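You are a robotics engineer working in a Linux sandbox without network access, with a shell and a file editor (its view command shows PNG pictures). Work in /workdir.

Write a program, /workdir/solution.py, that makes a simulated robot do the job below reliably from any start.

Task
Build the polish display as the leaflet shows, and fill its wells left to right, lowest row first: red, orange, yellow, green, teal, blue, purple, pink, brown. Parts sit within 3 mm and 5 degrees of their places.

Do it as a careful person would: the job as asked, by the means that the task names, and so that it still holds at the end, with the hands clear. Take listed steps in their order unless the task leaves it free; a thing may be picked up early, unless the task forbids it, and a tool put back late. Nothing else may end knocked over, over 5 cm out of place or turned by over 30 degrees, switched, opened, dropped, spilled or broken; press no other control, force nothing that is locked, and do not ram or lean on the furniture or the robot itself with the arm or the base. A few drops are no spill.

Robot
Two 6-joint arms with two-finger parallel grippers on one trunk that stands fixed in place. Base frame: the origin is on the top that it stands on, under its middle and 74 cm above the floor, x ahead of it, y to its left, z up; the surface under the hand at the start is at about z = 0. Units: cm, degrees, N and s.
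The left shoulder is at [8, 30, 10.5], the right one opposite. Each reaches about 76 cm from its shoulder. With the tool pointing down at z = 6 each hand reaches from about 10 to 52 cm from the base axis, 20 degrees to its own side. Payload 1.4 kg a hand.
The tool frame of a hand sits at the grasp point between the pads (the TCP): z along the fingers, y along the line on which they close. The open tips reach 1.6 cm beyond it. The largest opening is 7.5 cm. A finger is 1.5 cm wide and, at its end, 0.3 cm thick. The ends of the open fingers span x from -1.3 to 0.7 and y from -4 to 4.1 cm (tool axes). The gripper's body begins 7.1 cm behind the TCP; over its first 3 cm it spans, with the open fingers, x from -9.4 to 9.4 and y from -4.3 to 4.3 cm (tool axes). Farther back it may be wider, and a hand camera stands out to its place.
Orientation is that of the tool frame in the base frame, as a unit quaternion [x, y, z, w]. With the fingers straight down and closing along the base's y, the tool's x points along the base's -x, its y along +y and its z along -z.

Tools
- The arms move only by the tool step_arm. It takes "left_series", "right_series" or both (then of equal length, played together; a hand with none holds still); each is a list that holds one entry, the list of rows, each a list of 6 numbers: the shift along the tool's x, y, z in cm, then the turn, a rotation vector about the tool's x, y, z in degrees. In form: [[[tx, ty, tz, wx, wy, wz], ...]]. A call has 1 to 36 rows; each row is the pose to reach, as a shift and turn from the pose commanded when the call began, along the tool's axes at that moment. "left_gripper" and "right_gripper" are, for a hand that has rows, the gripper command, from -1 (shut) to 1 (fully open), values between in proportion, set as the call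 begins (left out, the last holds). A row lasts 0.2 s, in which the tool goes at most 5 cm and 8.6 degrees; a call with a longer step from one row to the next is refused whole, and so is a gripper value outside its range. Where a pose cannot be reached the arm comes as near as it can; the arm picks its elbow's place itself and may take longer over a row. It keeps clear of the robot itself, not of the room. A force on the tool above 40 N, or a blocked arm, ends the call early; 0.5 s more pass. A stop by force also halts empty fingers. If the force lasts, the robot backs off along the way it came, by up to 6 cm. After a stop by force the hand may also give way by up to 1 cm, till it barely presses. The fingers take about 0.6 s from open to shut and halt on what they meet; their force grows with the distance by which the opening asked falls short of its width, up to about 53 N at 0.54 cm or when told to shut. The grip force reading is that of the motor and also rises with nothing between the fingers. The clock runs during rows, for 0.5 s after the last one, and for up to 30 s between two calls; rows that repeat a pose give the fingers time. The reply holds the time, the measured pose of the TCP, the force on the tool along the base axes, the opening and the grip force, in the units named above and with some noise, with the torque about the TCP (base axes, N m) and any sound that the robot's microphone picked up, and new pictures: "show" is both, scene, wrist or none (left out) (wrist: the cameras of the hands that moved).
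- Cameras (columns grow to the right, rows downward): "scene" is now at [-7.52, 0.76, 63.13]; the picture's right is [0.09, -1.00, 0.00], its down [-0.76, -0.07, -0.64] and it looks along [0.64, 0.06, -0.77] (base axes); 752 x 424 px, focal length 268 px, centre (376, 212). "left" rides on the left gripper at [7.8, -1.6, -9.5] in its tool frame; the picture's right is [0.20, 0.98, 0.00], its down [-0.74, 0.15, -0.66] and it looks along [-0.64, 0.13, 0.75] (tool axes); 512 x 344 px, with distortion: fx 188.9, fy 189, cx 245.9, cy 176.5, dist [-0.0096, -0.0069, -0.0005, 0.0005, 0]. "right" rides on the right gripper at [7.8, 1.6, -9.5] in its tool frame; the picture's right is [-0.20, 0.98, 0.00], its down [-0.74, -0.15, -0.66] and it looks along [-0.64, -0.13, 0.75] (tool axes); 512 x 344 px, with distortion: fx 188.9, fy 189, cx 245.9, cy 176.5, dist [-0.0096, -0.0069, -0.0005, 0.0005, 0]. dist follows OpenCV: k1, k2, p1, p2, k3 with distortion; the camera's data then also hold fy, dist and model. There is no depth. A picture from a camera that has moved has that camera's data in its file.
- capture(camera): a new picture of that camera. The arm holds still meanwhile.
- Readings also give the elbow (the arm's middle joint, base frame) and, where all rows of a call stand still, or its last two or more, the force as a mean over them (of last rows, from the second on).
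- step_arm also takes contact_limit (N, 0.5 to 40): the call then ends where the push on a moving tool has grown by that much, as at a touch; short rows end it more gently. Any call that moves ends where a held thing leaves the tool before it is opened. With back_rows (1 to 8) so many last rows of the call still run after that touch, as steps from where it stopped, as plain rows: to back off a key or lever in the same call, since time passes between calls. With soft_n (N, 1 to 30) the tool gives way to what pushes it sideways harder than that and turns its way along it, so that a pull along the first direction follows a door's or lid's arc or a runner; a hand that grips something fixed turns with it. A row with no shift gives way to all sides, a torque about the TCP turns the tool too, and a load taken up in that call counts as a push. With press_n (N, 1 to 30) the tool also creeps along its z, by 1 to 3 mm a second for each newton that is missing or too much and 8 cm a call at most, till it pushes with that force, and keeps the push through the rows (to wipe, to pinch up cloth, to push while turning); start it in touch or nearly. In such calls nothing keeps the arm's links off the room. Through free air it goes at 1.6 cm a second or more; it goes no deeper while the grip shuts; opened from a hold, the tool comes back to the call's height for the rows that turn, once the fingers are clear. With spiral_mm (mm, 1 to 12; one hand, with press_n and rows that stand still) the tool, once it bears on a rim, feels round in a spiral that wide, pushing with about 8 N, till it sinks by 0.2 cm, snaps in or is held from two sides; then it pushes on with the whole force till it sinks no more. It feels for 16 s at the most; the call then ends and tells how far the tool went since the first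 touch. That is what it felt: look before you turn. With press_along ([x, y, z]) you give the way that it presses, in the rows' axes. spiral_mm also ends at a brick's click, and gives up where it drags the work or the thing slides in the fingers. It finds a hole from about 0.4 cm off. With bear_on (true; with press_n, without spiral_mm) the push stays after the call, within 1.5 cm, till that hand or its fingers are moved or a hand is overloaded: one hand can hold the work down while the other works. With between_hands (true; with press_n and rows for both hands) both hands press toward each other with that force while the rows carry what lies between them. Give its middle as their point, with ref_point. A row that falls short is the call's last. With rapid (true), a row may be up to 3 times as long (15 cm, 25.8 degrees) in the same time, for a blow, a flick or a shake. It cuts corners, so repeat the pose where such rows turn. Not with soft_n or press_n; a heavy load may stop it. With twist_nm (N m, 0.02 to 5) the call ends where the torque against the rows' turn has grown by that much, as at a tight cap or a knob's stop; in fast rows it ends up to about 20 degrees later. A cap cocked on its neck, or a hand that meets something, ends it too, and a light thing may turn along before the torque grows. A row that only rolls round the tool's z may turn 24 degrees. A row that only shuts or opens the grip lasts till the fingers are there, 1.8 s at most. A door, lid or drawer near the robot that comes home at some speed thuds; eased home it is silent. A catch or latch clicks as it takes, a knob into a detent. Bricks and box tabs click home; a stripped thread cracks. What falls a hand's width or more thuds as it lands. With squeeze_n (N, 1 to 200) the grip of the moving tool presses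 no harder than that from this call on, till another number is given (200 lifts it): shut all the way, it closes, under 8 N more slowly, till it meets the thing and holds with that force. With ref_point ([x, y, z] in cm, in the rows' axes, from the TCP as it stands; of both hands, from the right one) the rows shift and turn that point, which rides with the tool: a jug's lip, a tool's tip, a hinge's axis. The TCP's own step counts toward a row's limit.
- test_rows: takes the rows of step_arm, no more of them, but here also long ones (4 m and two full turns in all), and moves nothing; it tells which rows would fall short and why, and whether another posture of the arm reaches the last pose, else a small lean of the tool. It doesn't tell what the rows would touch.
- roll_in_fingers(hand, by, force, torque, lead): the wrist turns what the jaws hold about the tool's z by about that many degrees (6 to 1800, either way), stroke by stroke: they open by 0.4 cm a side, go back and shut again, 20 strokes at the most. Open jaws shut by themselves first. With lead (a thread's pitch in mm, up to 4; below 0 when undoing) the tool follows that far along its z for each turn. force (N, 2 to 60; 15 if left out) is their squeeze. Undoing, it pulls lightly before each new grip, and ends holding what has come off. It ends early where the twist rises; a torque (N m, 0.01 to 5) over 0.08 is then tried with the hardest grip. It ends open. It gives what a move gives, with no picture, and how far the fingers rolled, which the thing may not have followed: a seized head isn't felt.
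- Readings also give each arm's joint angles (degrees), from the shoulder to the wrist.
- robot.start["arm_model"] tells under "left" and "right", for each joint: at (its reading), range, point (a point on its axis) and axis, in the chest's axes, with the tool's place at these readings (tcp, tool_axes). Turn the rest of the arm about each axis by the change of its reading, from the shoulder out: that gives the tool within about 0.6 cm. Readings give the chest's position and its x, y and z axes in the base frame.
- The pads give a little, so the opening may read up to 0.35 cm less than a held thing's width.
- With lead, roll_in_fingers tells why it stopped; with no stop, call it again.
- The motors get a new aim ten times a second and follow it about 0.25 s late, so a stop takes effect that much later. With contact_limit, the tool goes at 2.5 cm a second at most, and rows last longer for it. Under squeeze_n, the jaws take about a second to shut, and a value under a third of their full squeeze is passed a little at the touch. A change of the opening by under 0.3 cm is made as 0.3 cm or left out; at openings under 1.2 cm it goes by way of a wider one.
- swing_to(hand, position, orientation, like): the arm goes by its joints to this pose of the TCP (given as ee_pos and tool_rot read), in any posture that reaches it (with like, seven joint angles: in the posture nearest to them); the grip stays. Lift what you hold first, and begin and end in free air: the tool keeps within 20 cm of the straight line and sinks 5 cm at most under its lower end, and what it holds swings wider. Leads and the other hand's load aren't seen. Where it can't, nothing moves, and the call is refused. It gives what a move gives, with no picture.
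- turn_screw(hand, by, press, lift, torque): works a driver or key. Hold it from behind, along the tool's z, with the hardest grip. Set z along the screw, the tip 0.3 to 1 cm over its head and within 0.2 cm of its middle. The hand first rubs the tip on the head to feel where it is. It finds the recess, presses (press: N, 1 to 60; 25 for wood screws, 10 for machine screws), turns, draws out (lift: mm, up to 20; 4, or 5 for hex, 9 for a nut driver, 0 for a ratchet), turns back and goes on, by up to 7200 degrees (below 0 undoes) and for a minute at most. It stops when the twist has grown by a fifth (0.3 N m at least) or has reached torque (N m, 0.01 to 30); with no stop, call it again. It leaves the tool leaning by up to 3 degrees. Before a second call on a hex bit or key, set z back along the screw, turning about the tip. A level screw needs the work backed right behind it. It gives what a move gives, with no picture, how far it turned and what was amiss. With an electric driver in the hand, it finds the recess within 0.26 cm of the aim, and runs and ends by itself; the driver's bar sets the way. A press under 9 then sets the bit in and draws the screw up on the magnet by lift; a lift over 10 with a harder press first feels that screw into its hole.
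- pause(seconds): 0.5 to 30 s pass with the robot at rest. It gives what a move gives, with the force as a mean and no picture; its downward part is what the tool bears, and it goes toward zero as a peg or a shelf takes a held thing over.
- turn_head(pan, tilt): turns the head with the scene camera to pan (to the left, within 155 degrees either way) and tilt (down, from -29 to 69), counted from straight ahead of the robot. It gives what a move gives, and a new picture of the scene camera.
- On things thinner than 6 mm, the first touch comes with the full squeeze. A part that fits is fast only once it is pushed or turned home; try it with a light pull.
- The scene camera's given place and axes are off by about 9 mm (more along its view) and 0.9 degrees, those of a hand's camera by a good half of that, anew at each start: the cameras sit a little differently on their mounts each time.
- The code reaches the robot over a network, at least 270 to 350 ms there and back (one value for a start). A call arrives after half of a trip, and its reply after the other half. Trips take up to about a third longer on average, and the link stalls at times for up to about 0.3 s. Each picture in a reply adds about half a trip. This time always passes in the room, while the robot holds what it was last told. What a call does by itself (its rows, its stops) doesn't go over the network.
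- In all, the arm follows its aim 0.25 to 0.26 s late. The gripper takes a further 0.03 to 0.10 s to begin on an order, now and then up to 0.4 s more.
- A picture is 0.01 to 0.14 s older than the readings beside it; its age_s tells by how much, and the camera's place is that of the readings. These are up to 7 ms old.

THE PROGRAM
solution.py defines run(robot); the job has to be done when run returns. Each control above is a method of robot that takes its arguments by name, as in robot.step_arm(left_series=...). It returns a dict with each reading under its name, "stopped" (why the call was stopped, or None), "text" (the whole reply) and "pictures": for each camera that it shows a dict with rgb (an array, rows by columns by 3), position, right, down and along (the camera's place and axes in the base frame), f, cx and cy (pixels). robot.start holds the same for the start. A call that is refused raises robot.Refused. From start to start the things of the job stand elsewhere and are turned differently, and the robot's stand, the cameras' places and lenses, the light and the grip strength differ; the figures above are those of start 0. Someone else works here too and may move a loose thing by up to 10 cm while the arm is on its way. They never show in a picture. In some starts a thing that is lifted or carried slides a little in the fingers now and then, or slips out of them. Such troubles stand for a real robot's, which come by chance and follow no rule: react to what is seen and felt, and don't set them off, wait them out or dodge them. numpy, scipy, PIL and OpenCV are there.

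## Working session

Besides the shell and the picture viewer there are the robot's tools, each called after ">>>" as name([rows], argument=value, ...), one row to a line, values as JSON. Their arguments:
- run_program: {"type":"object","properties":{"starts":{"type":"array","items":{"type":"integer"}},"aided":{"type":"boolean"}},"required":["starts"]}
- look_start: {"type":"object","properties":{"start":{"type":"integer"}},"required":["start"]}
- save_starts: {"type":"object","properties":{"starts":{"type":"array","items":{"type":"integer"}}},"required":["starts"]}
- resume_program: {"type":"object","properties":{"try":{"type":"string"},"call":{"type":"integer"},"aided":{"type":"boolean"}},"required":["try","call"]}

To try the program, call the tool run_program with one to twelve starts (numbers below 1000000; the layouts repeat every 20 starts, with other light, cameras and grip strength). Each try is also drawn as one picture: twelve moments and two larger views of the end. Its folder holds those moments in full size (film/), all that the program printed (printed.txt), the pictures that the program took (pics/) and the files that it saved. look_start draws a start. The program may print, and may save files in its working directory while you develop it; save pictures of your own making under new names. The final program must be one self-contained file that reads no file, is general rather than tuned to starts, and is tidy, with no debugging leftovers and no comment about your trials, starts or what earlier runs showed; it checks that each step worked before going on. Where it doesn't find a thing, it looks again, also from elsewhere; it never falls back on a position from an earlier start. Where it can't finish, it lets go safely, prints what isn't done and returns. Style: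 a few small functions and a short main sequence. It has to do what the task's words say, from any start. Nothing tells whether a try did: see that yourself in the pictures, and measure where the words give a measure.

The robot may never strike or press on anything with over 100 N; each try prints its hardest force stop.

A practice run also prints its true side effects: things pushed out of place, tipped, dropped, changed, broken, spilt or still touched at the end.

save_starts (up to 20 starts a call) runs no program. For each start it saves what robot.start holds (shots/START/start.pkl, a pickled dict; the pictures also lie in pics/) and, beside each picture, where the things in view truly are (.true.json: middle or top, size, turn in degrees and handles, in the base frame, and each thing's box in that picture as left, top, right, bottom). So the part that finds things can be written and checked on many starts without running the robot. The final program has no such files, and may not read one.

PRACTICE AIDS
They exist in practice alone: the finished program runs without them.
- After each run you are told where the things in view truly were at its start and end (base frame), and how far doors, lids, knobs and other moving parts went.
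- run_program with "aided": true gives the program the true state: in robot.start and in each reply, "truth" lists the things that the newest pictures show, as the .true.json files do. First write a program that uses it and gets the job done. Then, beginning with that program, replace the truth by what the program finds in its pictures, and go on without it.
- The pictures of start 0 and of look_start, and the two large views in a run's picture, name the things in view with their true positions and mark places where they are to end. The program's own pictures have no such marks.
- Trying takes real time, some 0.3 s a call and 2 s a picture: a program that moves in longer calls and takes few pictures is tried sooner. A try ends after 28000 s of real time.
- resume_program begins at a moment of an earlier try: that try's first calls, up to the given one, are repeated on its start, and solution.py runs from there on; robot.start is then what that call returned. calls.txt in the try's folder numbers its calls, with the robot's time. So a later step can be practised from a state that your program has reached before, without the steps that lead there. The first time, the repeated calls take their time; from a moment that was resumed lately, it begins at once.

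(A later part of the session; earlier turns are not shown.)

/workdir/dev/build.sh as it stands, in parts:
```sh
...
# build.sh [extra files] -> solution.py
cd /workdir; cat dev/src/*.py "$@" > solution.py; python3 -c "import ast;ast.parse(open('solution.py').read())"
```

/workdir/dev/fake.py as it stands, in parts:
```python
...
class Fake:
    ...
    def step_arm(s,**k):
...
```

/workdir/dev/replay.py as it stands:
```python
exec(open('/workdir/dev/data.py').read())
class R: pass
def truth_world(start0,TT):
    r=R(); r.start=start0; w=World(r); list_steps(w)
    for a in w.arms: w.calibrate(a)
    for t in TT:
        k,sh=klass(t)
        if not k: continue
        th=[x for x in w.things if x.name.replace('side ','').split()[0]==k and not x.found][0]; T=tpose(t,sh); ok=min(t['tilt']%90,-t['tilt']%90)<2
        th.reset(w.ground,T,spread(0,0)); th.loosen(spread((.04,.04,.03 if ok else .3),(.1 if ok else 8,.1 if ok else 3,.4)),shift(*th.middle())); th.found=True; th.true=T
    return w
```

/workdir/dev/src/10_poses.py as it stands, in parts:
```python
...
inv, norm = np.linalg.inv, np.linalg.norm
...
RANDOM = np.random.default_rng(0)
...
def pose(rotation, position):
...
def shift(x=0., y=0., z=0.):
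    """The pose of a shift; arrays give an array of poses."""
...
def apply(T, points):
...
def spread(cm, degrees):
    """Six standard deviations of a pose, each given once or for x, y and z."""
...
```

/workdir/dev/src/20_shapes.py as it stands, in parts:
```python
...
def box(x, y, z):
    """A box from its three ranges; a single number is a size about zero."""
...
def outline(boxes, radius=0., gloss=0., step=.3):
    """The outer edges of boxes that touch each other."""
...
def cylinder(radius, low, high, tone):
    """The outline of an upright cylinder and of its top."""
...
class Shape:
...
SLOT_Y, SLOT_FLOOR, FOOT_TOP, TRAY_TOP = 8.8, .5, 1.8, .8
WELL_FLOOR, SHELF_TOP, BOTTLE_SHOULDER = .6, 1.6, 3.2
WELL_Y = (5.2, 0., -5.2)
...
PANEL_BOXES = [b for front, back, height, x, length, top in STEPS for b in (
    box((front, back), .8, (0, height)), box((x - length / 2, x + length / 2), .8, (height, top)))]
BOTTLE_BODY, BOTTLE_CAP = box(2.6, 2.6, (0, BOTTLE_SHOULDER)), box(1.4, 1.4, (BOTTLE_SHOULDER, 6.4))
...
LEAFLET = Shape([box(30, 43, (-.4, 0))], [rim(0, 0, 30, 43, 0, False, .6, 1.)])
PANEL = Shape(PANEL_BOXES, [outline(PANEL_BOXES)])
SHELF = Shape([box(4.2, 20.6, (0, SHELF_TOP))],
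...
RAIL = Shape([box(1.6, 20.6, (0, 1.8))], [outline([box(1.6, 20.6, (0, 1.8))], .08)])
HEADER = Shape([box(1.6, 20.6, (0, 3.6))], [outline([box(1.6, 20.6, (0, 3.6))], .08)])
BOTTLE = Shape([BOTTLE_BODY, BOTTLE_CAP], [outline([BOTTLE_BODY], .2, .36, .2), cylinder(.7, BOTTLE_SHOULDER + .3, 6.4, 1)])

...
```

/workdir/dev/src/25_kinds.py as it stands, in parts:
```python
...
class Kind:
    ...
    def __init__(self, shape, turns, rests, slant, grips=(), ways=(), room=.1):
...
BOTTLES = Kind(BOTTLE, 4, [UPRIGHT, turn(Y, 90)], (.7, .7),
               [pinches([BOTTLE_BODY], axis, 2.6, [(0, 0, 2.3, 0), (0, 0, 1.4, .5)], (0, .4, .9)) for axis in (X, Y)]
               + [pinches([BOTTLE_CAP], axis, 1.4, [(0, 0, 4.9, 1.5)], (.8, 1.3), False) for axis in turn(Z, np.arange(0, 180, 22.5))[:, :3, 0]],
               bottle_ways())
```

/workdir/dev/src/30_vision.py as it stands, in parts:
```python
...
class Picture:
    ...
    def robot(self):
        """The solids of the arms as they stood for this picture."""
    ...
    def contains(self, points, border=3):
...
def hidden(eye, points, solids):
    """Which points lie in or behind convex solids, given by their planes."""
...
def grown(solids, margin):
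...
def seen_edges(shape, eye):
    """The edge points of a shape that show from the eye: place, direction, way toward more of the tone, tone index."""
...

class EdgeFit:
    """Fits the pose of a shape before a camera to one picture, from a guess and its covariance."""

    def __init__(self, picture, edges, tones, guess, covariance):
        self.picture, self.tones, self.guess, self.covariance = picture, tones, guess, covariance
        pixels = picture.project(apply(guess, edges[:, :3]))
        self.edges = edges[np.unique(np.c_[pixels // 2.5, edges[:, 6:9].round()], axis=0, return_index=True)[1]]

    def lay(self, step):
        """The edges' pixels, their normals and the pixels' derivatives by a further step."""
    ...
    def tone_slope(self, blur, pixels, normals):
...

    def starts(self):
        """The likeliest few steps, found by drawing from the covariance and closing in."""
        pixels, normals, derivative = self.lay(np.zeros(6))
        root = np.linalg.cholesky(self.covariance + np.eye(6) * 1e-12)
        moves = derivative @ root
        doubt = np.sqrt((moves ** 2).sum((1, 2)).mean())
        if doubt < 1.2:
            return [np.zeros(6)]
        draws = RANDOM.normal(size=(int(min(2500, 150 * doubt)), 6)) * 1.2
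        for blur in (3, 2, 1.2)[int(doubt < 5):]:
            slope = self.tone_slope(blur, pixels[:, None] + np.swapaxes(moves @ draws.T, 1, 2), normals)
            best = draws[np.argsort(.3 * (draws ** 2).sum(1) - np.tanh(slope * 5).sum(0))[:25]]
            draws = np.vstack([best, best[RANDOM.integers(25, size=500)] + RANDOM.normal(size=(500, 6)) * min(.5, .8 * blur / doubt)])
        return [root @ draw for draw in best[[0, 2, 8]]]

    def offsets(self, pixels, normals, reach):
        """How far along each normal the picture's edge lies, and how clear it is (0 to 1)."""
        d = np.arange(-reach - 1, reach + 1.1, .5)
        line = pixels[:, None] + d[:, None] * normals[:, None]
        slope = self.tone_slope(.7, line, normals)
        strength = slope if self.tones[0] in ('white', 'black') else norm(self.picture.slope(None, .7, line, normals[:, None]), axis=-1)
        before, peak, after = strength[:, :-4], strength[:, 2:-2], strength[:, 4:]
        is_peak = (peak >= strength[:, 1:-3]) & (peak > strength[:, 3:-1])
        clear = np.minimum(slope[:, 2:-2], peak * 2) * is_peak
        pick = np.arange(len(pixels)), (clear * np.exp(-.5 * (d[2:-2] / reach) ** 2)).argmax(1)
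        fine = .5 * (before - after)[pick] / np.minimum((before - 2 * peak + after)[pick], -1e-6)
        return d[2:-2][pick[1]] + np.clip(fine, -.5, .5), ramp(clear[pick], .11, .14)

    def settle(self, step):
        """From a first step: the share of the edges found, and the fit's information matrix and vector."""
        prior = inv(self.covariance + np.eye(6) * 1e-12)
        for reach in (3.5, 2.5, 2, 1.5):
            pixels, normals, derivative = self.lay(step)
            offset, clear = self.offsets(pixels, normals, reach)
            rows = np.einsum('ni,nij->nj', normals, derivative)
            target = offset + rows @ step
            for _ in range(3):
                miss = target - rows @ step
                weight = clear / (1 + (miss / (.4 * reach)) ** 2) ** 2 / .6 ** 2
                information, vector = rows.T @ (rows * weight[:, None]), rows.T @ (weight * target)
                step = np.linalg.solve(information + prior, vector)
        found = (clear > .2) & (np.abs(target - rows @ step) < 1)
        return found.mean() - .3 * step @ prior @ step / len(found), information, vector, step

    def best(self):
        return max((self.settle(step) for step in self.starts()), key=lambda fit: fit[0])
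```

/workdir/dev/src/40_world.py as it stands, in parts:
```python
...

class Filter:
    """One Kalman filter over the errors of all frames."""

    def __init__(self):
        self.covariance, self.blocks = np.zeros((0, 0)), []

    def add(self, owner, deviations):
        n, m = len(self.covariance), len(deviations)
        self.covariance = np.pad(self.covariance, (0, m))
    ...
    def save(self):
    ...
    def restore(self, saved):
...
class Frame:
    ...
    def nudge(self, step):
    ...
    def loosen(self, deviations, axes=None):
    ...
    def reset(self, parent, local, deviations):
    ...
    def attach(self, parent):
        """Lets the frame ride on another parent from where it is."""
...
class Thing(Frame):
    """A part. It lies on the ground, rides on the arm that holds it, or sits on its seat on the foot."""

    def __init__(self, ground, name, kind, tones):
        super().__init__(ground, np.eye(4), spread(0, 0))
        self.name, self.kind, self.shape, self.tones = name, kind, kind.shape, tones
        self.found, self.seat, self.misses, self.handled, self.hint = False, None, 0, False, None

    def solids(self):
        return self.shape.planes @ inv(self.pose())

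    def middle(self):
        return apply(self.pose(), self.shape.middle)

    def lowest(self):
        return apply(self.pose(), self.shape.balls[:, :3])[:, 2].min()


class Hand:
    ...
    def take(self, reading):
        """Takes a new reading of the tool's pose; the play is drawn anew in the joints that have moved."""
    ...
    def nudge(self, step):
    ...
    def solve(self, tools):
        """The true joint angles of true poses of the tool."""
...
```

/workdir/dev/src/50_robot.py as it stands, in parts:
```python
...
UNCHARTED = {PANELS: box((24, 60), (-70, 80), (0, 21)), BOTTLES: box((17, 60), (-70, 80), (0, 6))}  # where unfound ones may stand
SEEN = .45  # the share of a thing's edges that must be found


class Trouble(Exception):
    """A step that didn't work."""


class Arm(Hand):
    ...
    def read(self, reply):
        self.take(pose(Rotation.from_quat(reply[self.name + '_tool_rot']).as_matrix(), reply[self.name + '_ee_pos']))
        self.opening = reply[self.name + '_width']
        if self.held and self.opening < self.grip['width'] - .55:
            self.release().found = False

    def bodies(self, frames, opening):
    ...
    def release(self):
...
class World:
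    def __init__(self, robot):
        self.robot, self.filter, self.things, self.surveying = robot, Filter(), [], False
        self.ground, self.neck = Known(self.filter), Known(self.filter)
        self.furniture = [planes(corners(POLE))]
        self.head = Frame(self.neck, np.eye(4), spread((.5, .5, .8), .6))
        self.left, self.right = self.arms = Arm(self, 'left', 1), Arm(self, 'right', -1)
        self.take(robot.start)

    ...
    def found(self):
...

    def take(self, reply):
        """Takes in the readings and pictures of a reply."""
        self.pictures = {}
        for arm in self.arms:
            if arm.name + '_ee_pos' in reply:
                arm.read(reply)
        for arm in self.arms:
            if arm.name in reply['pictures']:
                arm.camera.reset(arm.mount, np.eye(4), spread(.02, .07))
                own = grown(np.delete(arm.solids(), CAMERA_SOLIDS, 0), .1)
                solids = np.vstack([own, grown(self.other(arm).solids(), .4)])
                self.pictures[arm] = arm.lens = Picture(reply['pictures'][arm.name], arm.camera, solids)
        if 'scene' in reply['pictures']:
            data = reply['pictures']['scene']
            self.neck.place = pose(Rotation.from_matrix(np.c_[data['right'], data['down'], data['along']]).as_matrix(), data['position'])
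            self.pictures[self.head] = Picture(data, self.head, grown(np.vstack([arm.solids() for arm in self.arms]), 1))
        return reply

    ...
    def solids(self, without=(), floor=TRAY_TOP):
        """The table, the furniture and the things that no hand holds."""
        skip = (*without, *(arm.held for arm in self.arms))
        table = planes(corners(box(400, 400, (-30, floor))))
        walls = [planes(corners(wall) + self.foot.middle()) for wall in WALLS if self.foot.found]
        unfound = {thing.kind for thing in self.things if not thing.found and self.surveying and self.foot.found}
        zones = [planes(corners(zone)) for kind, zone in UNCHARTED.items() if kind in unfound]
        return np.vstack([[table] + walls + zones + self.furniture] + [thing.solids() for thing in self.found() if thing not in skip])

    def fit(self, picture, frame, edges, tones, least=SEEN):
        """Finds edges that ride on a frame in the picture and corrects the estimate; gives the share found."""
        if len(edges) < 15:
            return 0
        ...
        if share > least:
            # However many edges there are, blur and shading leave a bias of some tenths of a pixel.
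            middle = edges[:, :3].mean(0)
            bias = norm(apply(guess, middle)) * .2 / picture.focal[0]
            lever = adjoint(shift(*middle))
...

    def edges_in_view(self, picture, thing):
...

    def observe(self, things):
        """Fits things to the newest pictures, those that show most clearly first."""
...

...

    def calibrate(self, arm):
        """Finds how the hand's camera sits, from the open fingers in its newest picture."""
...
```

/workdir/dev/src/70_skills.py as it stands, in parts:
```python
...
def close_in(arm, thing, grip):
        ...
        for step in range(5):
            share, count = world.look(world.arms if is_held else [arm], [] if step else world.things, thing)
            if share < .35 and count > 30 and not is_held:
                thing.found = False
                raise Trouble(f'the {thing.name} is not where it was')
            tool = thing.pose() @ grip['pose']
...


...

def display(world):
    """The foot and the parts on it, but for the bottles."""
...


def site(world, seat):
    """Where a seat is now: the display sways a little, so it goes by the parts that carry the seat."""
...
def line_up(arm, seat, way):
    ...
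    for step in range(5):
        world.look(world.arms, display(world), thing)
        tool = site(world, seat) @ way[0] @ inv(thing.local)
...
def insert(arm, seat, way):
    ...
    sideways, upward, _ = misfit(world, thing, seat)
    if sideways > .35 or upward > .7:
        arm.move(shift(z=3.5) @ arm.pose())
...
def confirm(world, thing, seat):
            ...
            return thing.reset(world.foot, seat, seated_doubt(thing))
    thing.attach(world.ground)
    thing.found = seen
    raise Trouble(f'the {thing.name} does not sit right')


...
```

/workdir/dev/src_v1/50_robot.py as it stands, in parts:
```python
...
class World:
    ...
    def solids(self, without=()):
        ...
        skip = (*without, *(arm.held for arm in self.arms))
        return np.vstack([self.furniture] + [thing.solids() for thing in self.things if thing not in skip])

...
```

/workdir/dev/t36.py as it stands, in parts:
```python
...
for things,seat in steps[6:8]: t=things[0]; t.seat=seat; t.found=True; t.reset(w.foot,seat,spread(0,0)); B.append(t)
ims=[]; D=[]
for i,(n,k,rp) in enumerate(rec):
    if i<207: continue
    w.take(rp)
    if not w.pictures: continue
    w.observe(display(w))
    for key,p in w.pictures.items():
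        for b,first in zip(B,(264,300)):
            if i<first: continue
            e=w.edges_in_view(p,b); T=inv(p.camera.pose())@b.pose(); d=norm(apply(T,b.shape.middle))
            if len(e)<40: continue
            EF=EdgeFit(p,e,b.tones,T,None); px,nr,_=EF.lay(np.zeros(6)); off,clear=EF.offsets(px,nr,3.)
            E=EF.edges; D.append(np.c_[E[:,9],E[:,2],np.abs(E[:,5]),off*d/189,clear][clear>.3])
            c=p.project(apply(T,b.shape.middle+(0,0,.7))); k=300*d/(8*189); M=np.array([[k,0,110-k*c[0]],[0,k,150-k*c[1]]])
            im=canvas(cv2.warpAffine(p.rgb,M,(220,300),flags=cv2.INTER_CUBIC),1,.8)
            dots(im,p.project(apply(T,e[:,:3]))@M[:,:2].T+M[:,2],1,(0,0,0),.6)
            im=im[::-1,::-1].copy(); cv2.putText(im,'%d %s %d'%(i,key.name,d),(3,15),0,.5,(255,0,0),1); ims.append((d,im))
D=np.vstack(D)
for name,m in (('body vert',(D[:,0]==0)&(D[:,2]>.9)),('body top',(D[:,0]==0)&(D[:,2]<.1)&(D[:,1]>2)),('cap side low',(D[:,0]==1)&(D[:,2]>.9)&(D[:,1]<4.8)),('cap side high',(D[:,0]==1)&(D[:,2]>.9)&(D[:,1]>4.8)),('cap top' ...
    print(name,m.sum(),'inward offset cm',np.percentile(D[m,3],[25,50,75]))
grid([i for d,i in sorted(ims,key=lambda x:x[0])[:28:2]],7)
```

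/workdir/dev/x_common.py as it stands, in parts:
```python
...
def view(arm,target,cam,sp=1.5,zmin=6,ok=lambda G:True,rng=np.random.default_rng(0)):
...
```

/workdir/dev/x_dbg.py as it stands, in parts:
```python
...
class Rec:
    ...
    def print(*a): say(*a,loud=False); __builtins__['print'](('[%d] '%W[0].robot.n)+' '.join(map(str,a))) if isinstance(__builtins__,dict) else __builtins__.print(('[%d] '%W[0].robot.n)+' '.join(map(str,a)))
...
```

View /workdir/pics/a.png

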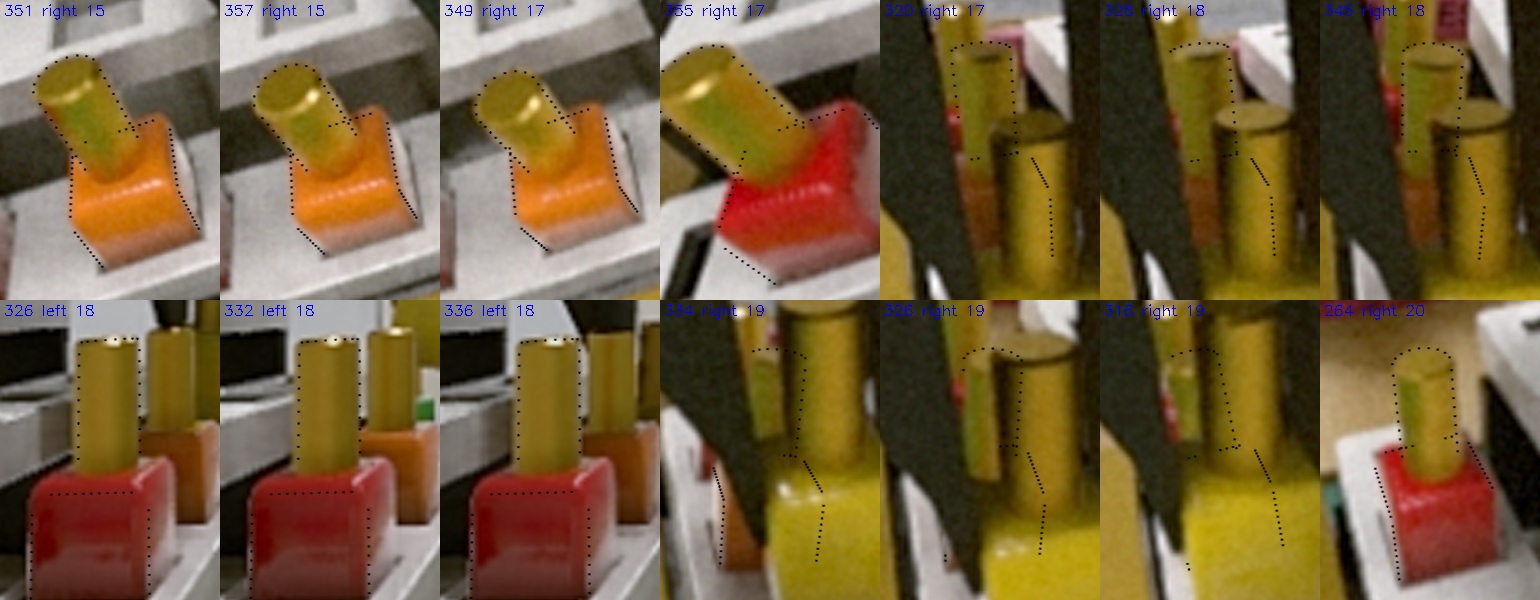

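```bash
cd /workdir && python3 - <<'E'
s=open('dev/t36.py').read()
s=s[:s.index("ims=[]; D=[]")]+'''
V=[]
for i,(n,k,rp) in enumerate(rec):
    if i<207: continue
    w.take(rp)
    if not w.pictures: continue
    w.observe(display(w))
    for key,p in w.pictures.items():
        if key.name=='right' and i>300 and i not in (349,351,355,357): continue
        for b,first in zip(B,(264,300)):
            if i>=first and len(w.edges_in_view(p,b))>40: V.append((p,inv(p.camera.pose())@b.pose(),b,np.vstack([grown(o.solids(),-.05) for o in w.found() if o is not b]+[p.robot()])@b.pose()))
print(len(V))
def score(sh,rad,gloss,half=1.3):
    body=box(2*half,2*half,(0,sh)); S=Shape([body,box(1.4,1.4,(sh,6.4))],[outline([body],rad,gloss,.15),cylinder(.7,sh+.3,6.4,1)]); n=m=0
    for p,T,b,sol in V:
        eye=inv(T)[:3,3]; e=seen_edges(S,eye); e=e[p.contains(apply(T,e[:,:3]))]; e=e[~hidden(eye,e[:,:3],sol)]
        EF=EdgeFit(p,e,b.tones,T,np.diag(spread((.03,.03,.02),.4)**2)); stp=EF.settle(np.zeros(6))[3]; px,nr,_=EF.lay(stp); off,clear=EF.offsets(px,nr,2.); k=EF.edges[:,9]==0
        n+=(clear*np.exp(-.5*(off/.6)**2))[k].sum(); m+=k.sum()
    return n/m
for gloss in (0,.2,.36):
  print('gloss',gloss)
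  for rad in (.15,.25,.35,.45): print(' r',rad,np.array([score(sh,rad,gloss) for sh in (3.2,3.3,3.4,3.5,3.6)]))
'''
open('dev/t37.py','w').write(s)
E
python3 dev/t37.py
```

```text
48
gloss 0
 r 0.15 [0.29 0.27 0.29 0.27 0.2 ]
 r 0.25 [0.3  0.28 0.29 0.31 0.25]
 r 0.35 [0.31 0.29 0.29 0.33 0.29]
 r 0.45 [0.31 0.3  0.29 0.31 0.32]
gloss 0.2
 r 0.15 [0.32 0.33 0.35 0.33 0.29]
 r 0.25 [0.34 0.33 0.34 0.37 0.33]
 r 0.35 [0.34 0.35 0.33 0.39 0.36]
 r 0.45 [0.34 0.34 0.34 0.37 0.36]
gloss 0.36
 r 0.15 [0.38 0.44 0.44 0.4  0.43]
 r 0.25 [0.4  0.45 0.44 0.46 0.49]
 r 0.35 [0.4  0.45 0.44 0.5  0.5 ]
 r 0.45 [0.4  0.43 0.43 0.5  0.48]
```

```bash
cd /workdir && python3 - <<'E'
def load(p):
    global s,P
    P='dev/src/'+p; s=open(P).read()
def rep(a,b):
    global s
    assert a in s,(P,a); s=s.replace(a,b)
def cut(a,b,new):
    global s
    i=s.index(a); j=s.index(b,i) if b else len(s); s=s[:i]+new+s[j:]
def done(): open(P,'w').write(s)

load('20_shapes.py')
rep("BOTTLE_SHOULDER = .6, 1.6, 3.2","BOTTLE_SHOULDER = .6, 1.6, 3.4")
rep("outline([BOTTLE_BODY], .2, .36, .2)","outline([BOTTLE_BODY], .33, .36, .2)")
rep("[outline(PANEL_BOXES)]","[outline(PANEL_BOXES, gloss=.25)]")
rep("[outline([box(1.6, 20.6, (0, 3.6))], .08)]","[outline([box(1.6, 20.6, (0, 3.6))], .08, .3)]")
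done()
load('25_kinds.py'); rep("[(0, 0, 2.3, 0), (0, 0, 1.4, .5)]","[(0, 0, 2.4, 0), (0, 0, 1.5, .5)]"); done()

load('30_vision.py')
cut("    def starts(self):","    def offsets(","")
cut("    def settle(self, step):",None,'''    def settle(self, step):
        """From a first step: the share of the edges found, and the fit's information matrix and vector."""
        prior = inv(self.covariance + np.eye(6) * 1e-12)
        # Blur and gloss make a thing look a little larger or smaller than it is.
        swell = np.hypot(.25, SWELL * self.picture.focal[0] / norm(apply(self.guess, self.edges[:, :3].mean(0))))
        for reach in (3.5, 2.5, 2, 1.5):
            pixels, normals, derivative = self.lay(step)
            offset, clear = self.offsets(pixels, normals, reach)
            rows = np.einsum('ni,nij->nj', normals, derivative)
            target, common = offset + rows @ step, 0
            for _ in range(3):
                weight = clear / (1 + ((target - rows @ step - common) / (.4 * reach)) ** 2) ** 2 / .6 ** 2
                total, pull = weight.sum() + 8 / swell ** 2, weight @ rows
                information = rows.T @ (rows * weight[:, None]) - np.outer(pull, pull) / total
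                vector = rows.T @ (weight * target) - pull * (weight @ target) / total
                step = np.linalg.solve(information + prior, vector)
                common = weight @ (target - rows @ step) / total
        found = (clear > .2) & (np.abs(target - rows @ step - common) < 1)
        return found.mean() - .3 * step @ prior @ step / len(found), information, vector, step

    def best(self):
        return max((self.settle(step) for step in likely_steps([self], self.covariance)), key=lambda fit: fit[0])


def likely_steps(fits, covariance):
    """The few steps of a frame that best suit all its fits, found by drawing from its covariance and closing in."""
    root = np.linalg.cholesky(covariance + np.eye(6) * 1e-12)
    layouts = [(fit, pixels, normals, derivative @ root) for fit in fits for pixels, normals, derivative in [fit.lay(np.zeros(6))]]
    doubt = max(np.sqrt((moves ** 2).sum((1, 2)).mean()) for *_, moves in layouts)
    if doubt < 1.2:
        return [np.zeros(6)]
    draws = RANDOM.normal(size=(int(min(2500, 150 * doubt)), 6)) * 1.2
    for blur in (3, 2, 1.2)[int(doubt < 5):]:
        clear = sum(np.tanh(5 * fit.tone_slope(blur, pixels[:, None] + np.swapaxes(moves @ draws.T, 1, 2), normals)).sum(0)
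                    for fit, pixels, normals, moves in layouts)
        best = draws[np.argsort(.3 * (draws ** 2).sum(1) - clear)[:25]]
        draws = np.vstack([best, best[RANDOM.integers(25, size=500)] + RANDOM.normal(size=(500, 6)) * min(.5, .8 * blur / doubt)])
    return [root @ draw for draw in best[[0, 2, 8]]]


''')
rep("class EdgeFit:","SWELL = .04\n\n\nclass EdgeFit:")
done()

load('40_world.py')
rep("super().__init__(ground, np.eye(4), spread(0, 0))","super().__init__(ground, NOWHERE, spread(0, 0))")
rep("class Filter:","NOWHERE = shift(z=-500)\n\n\nclass Filter:")
rep('''"""A part. It lies on the ground, rides on the arm that holds it, or sits on its seat on the foot."""''','''"""A part. It lies on the ground, rides on the arm that holds it, or sits on its seat on the foot.
    One that is lost stays an obstacle at the place where it was last seen."""''')
done()

load('50_robot.py')
rep('''            self.release().found = False
''','''            self.held.reset(self.world.ground, NOWHERE, spread(0, 0))
            self.world.lose(self.release())
''')
rep("self.robot, self.filter, self.things, self.surveying = robot, Filter(), [], False","self.robot, self.filter, self.things, self.surveying, self.stale = robot, Filter(), [], False, True")
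rep('''    def take(self, reply):''','''    def lose(self, thing):
        thing.found, thing.hint, self.stale = False, thing.middle() if thing.middle()[2] > -9 else None, True

    def take(self, reply):''')
rep("[thing.solids() for thing in self.found() if thing not in skip]","[thing.solids() for thing in self.things if thing not in skip]")
rep('''            # However many edges there are, blur and shading leave a bias of some tenths of a pixel.''','''            # However many edges there are, shading leaves a bias of some tenths of a pixel, and more where many are missing.''')
rep("bias = norm(apply(guess, middle)) * .2 / picture.focal[0]","bias = norm(apply(guess, middle)) * (.2 + 2.5 * max(0, .8 - share)) / picture.focal[0]")
cut("    def observe(self","    def calibrate(",'''    def views(self, things):
        """Each thing's edges in each of the newest pictures, those that show most clearly first."""
        views = [(picture, thing, self.edges_in_view(picture, thing)) for picture in self.pictures.values() for thing in things]
        return sorted((view for view in views if len(view[2]) >= 15), key=lambda view: -len(view[2]) * (.2 if view[1] is self.foot else 1))

    def match(self, things):
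        """Fits things to the newest pictures; gives the share of their edges that were found, and how many should show."""
        views = self.views(things)
        count = sum(len(edges) for _, _, edges in views)
        return sum(self.fit(picture, thing, edges, thing.tones) * len(edges) for picture, thing, edges in views) / (count + 8), count

    def track(self, thing, riders=(), good=.7):
        """Like match(), for a thing that may have been pushed aside, with what rides on it, or have slid in the fingers."""
        before = self.filter.save()
        (share, count), best, margin = self.match([thing, *riders]), self.filter.save(), .1
        axes, jumps = (thing.parent.pose(), SLIDES) if thing.parent in self.arms else (shift(*thing.middle()), PUSHES[thing.kind.loose])
        for jump in jumps:
            self.filter.restore(before)
            if share >= good or count < 30:
                break
            fits = [EdgeFit(picture, moved_edges(edges, inv(thing.pose()) @ part.pose()), part.tones, inv(picture.camera.pose()) @ thing.pose(), None)
                    for picture, part, edges in self.views([thing, *riders])]
            for step in likely_steps(fits, thing.doubt(jump, axes))[:2] if fits else ():
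                self.filter.restore(before)
                thing.loosen(np.minimum(jump, spread(.3, 3)), axes)
                thing.nudge(step)
                moved = self.match([thing, *riders])
                if moved[0] > max(share + margin, .5):
                    (share, count), best, margin = moved, self.filter.save(), 0
        self.filter.restore(best)
        return share, count

    def observe(self, target=None):
        """Fits the display and a target to the newest pictures, or with no target all things."""
        if self.foot.found:
            self.track(self.foot, [part for part in self.display()[1:] if part is not target], .55)
        if target:
            return self.track(target)
        for thing in self.found():
            if thing.kind.loose and thing.seat is None:
                share, count = self.track(thing, good=.5)
                if share < .2 and count > 60 and thing.parent is self.ground:
                    self.lose(thing)

    def look(self, arms, target=None):
        """Takes pictures with the hands' cameras, once the arms have come to rest, and observes."""
        self.take(self.robot.step_arm(**{arm.name + '_series': [[[0.] * 6] * 2] for arm in arms}, show='wrist'))
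        return self.observe(target)

    def display(self):
        """The foot and the parts on it, but for the bottles."""
        return [self.foot] + [thing for thing in self.things if thing.seat is not None and thing.kind is not BOTTLES]

''')
rep("SEEN = .45  # the share of a thing's edges that must be found\n",'''SEEN = .45  # the share of a thing's edges that must be found
# The sudden moves that a thing may make: in the fingers, and on the table for the foot and for a loose thing.
SLIDES = spread(.3, 3), spread((.9, .03, .9), (.5, 10, .5))
PUSHES = {False: [spread((.7, .7, .02), (0, 0, 2.5))], True: [spread(.5, (2, 2, 4)), spread((1.8, 1.8, .1), (0, 0, 10))]}
''')
rep("class Trouble(",'''def moved_edges(edges, T):
    return np.c_[apply(T, edges[:, :3]), edges[:, 3:6] @ T[:3, :3].T, edges[:, 6:9] @ T[:3, :3].T, edges[:, 9]]


class Trouble(''')
done()

load('70_skills.py')
cut("def display(world):","def site(","")
s=s.replace("world.look(world.arms, display(world), thing)","world.look(world.arms, thing)").replace("display(world)","world.display()")
rep('''            share, count = world.look(world.arms if is_held else [arm], [] if step else world.things, thing)
            if share < .35 and count > 30 and not is_held:
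                thing.found = False
''','''            share, count = world.look(world.arms if is_held else [arm], thing)
            if share < .35 and count > 30 and not is_held:
                world.lose(thing)
''')
rep('''    thing.attach(world.ground)
    thing.found = seen
''','''    thing.attach(world.ground)
    if not seen:
        world.lose(thing)
''')
rep("upward > .7:","upward > .55 + max(0, way[-1, 2, 3]):")
done()
E
sed -n '/^def close_in/,/^def let_go/p' dev/src/70_skills.py | head -5
```

```text
def close_in(arm, thing, grip):
    """Brings the open fingers round a thing, checking on the way that it is still there, and shuts them."""
    world, way = arm.world, arm.solve(approach(arm, thing.pose() @ grip['pose']))
    is_held = thing.parent in world.arms
    make_way(world.other(arm), np.vstack([arm.solids(joints) for joints in way[::4]]))
```

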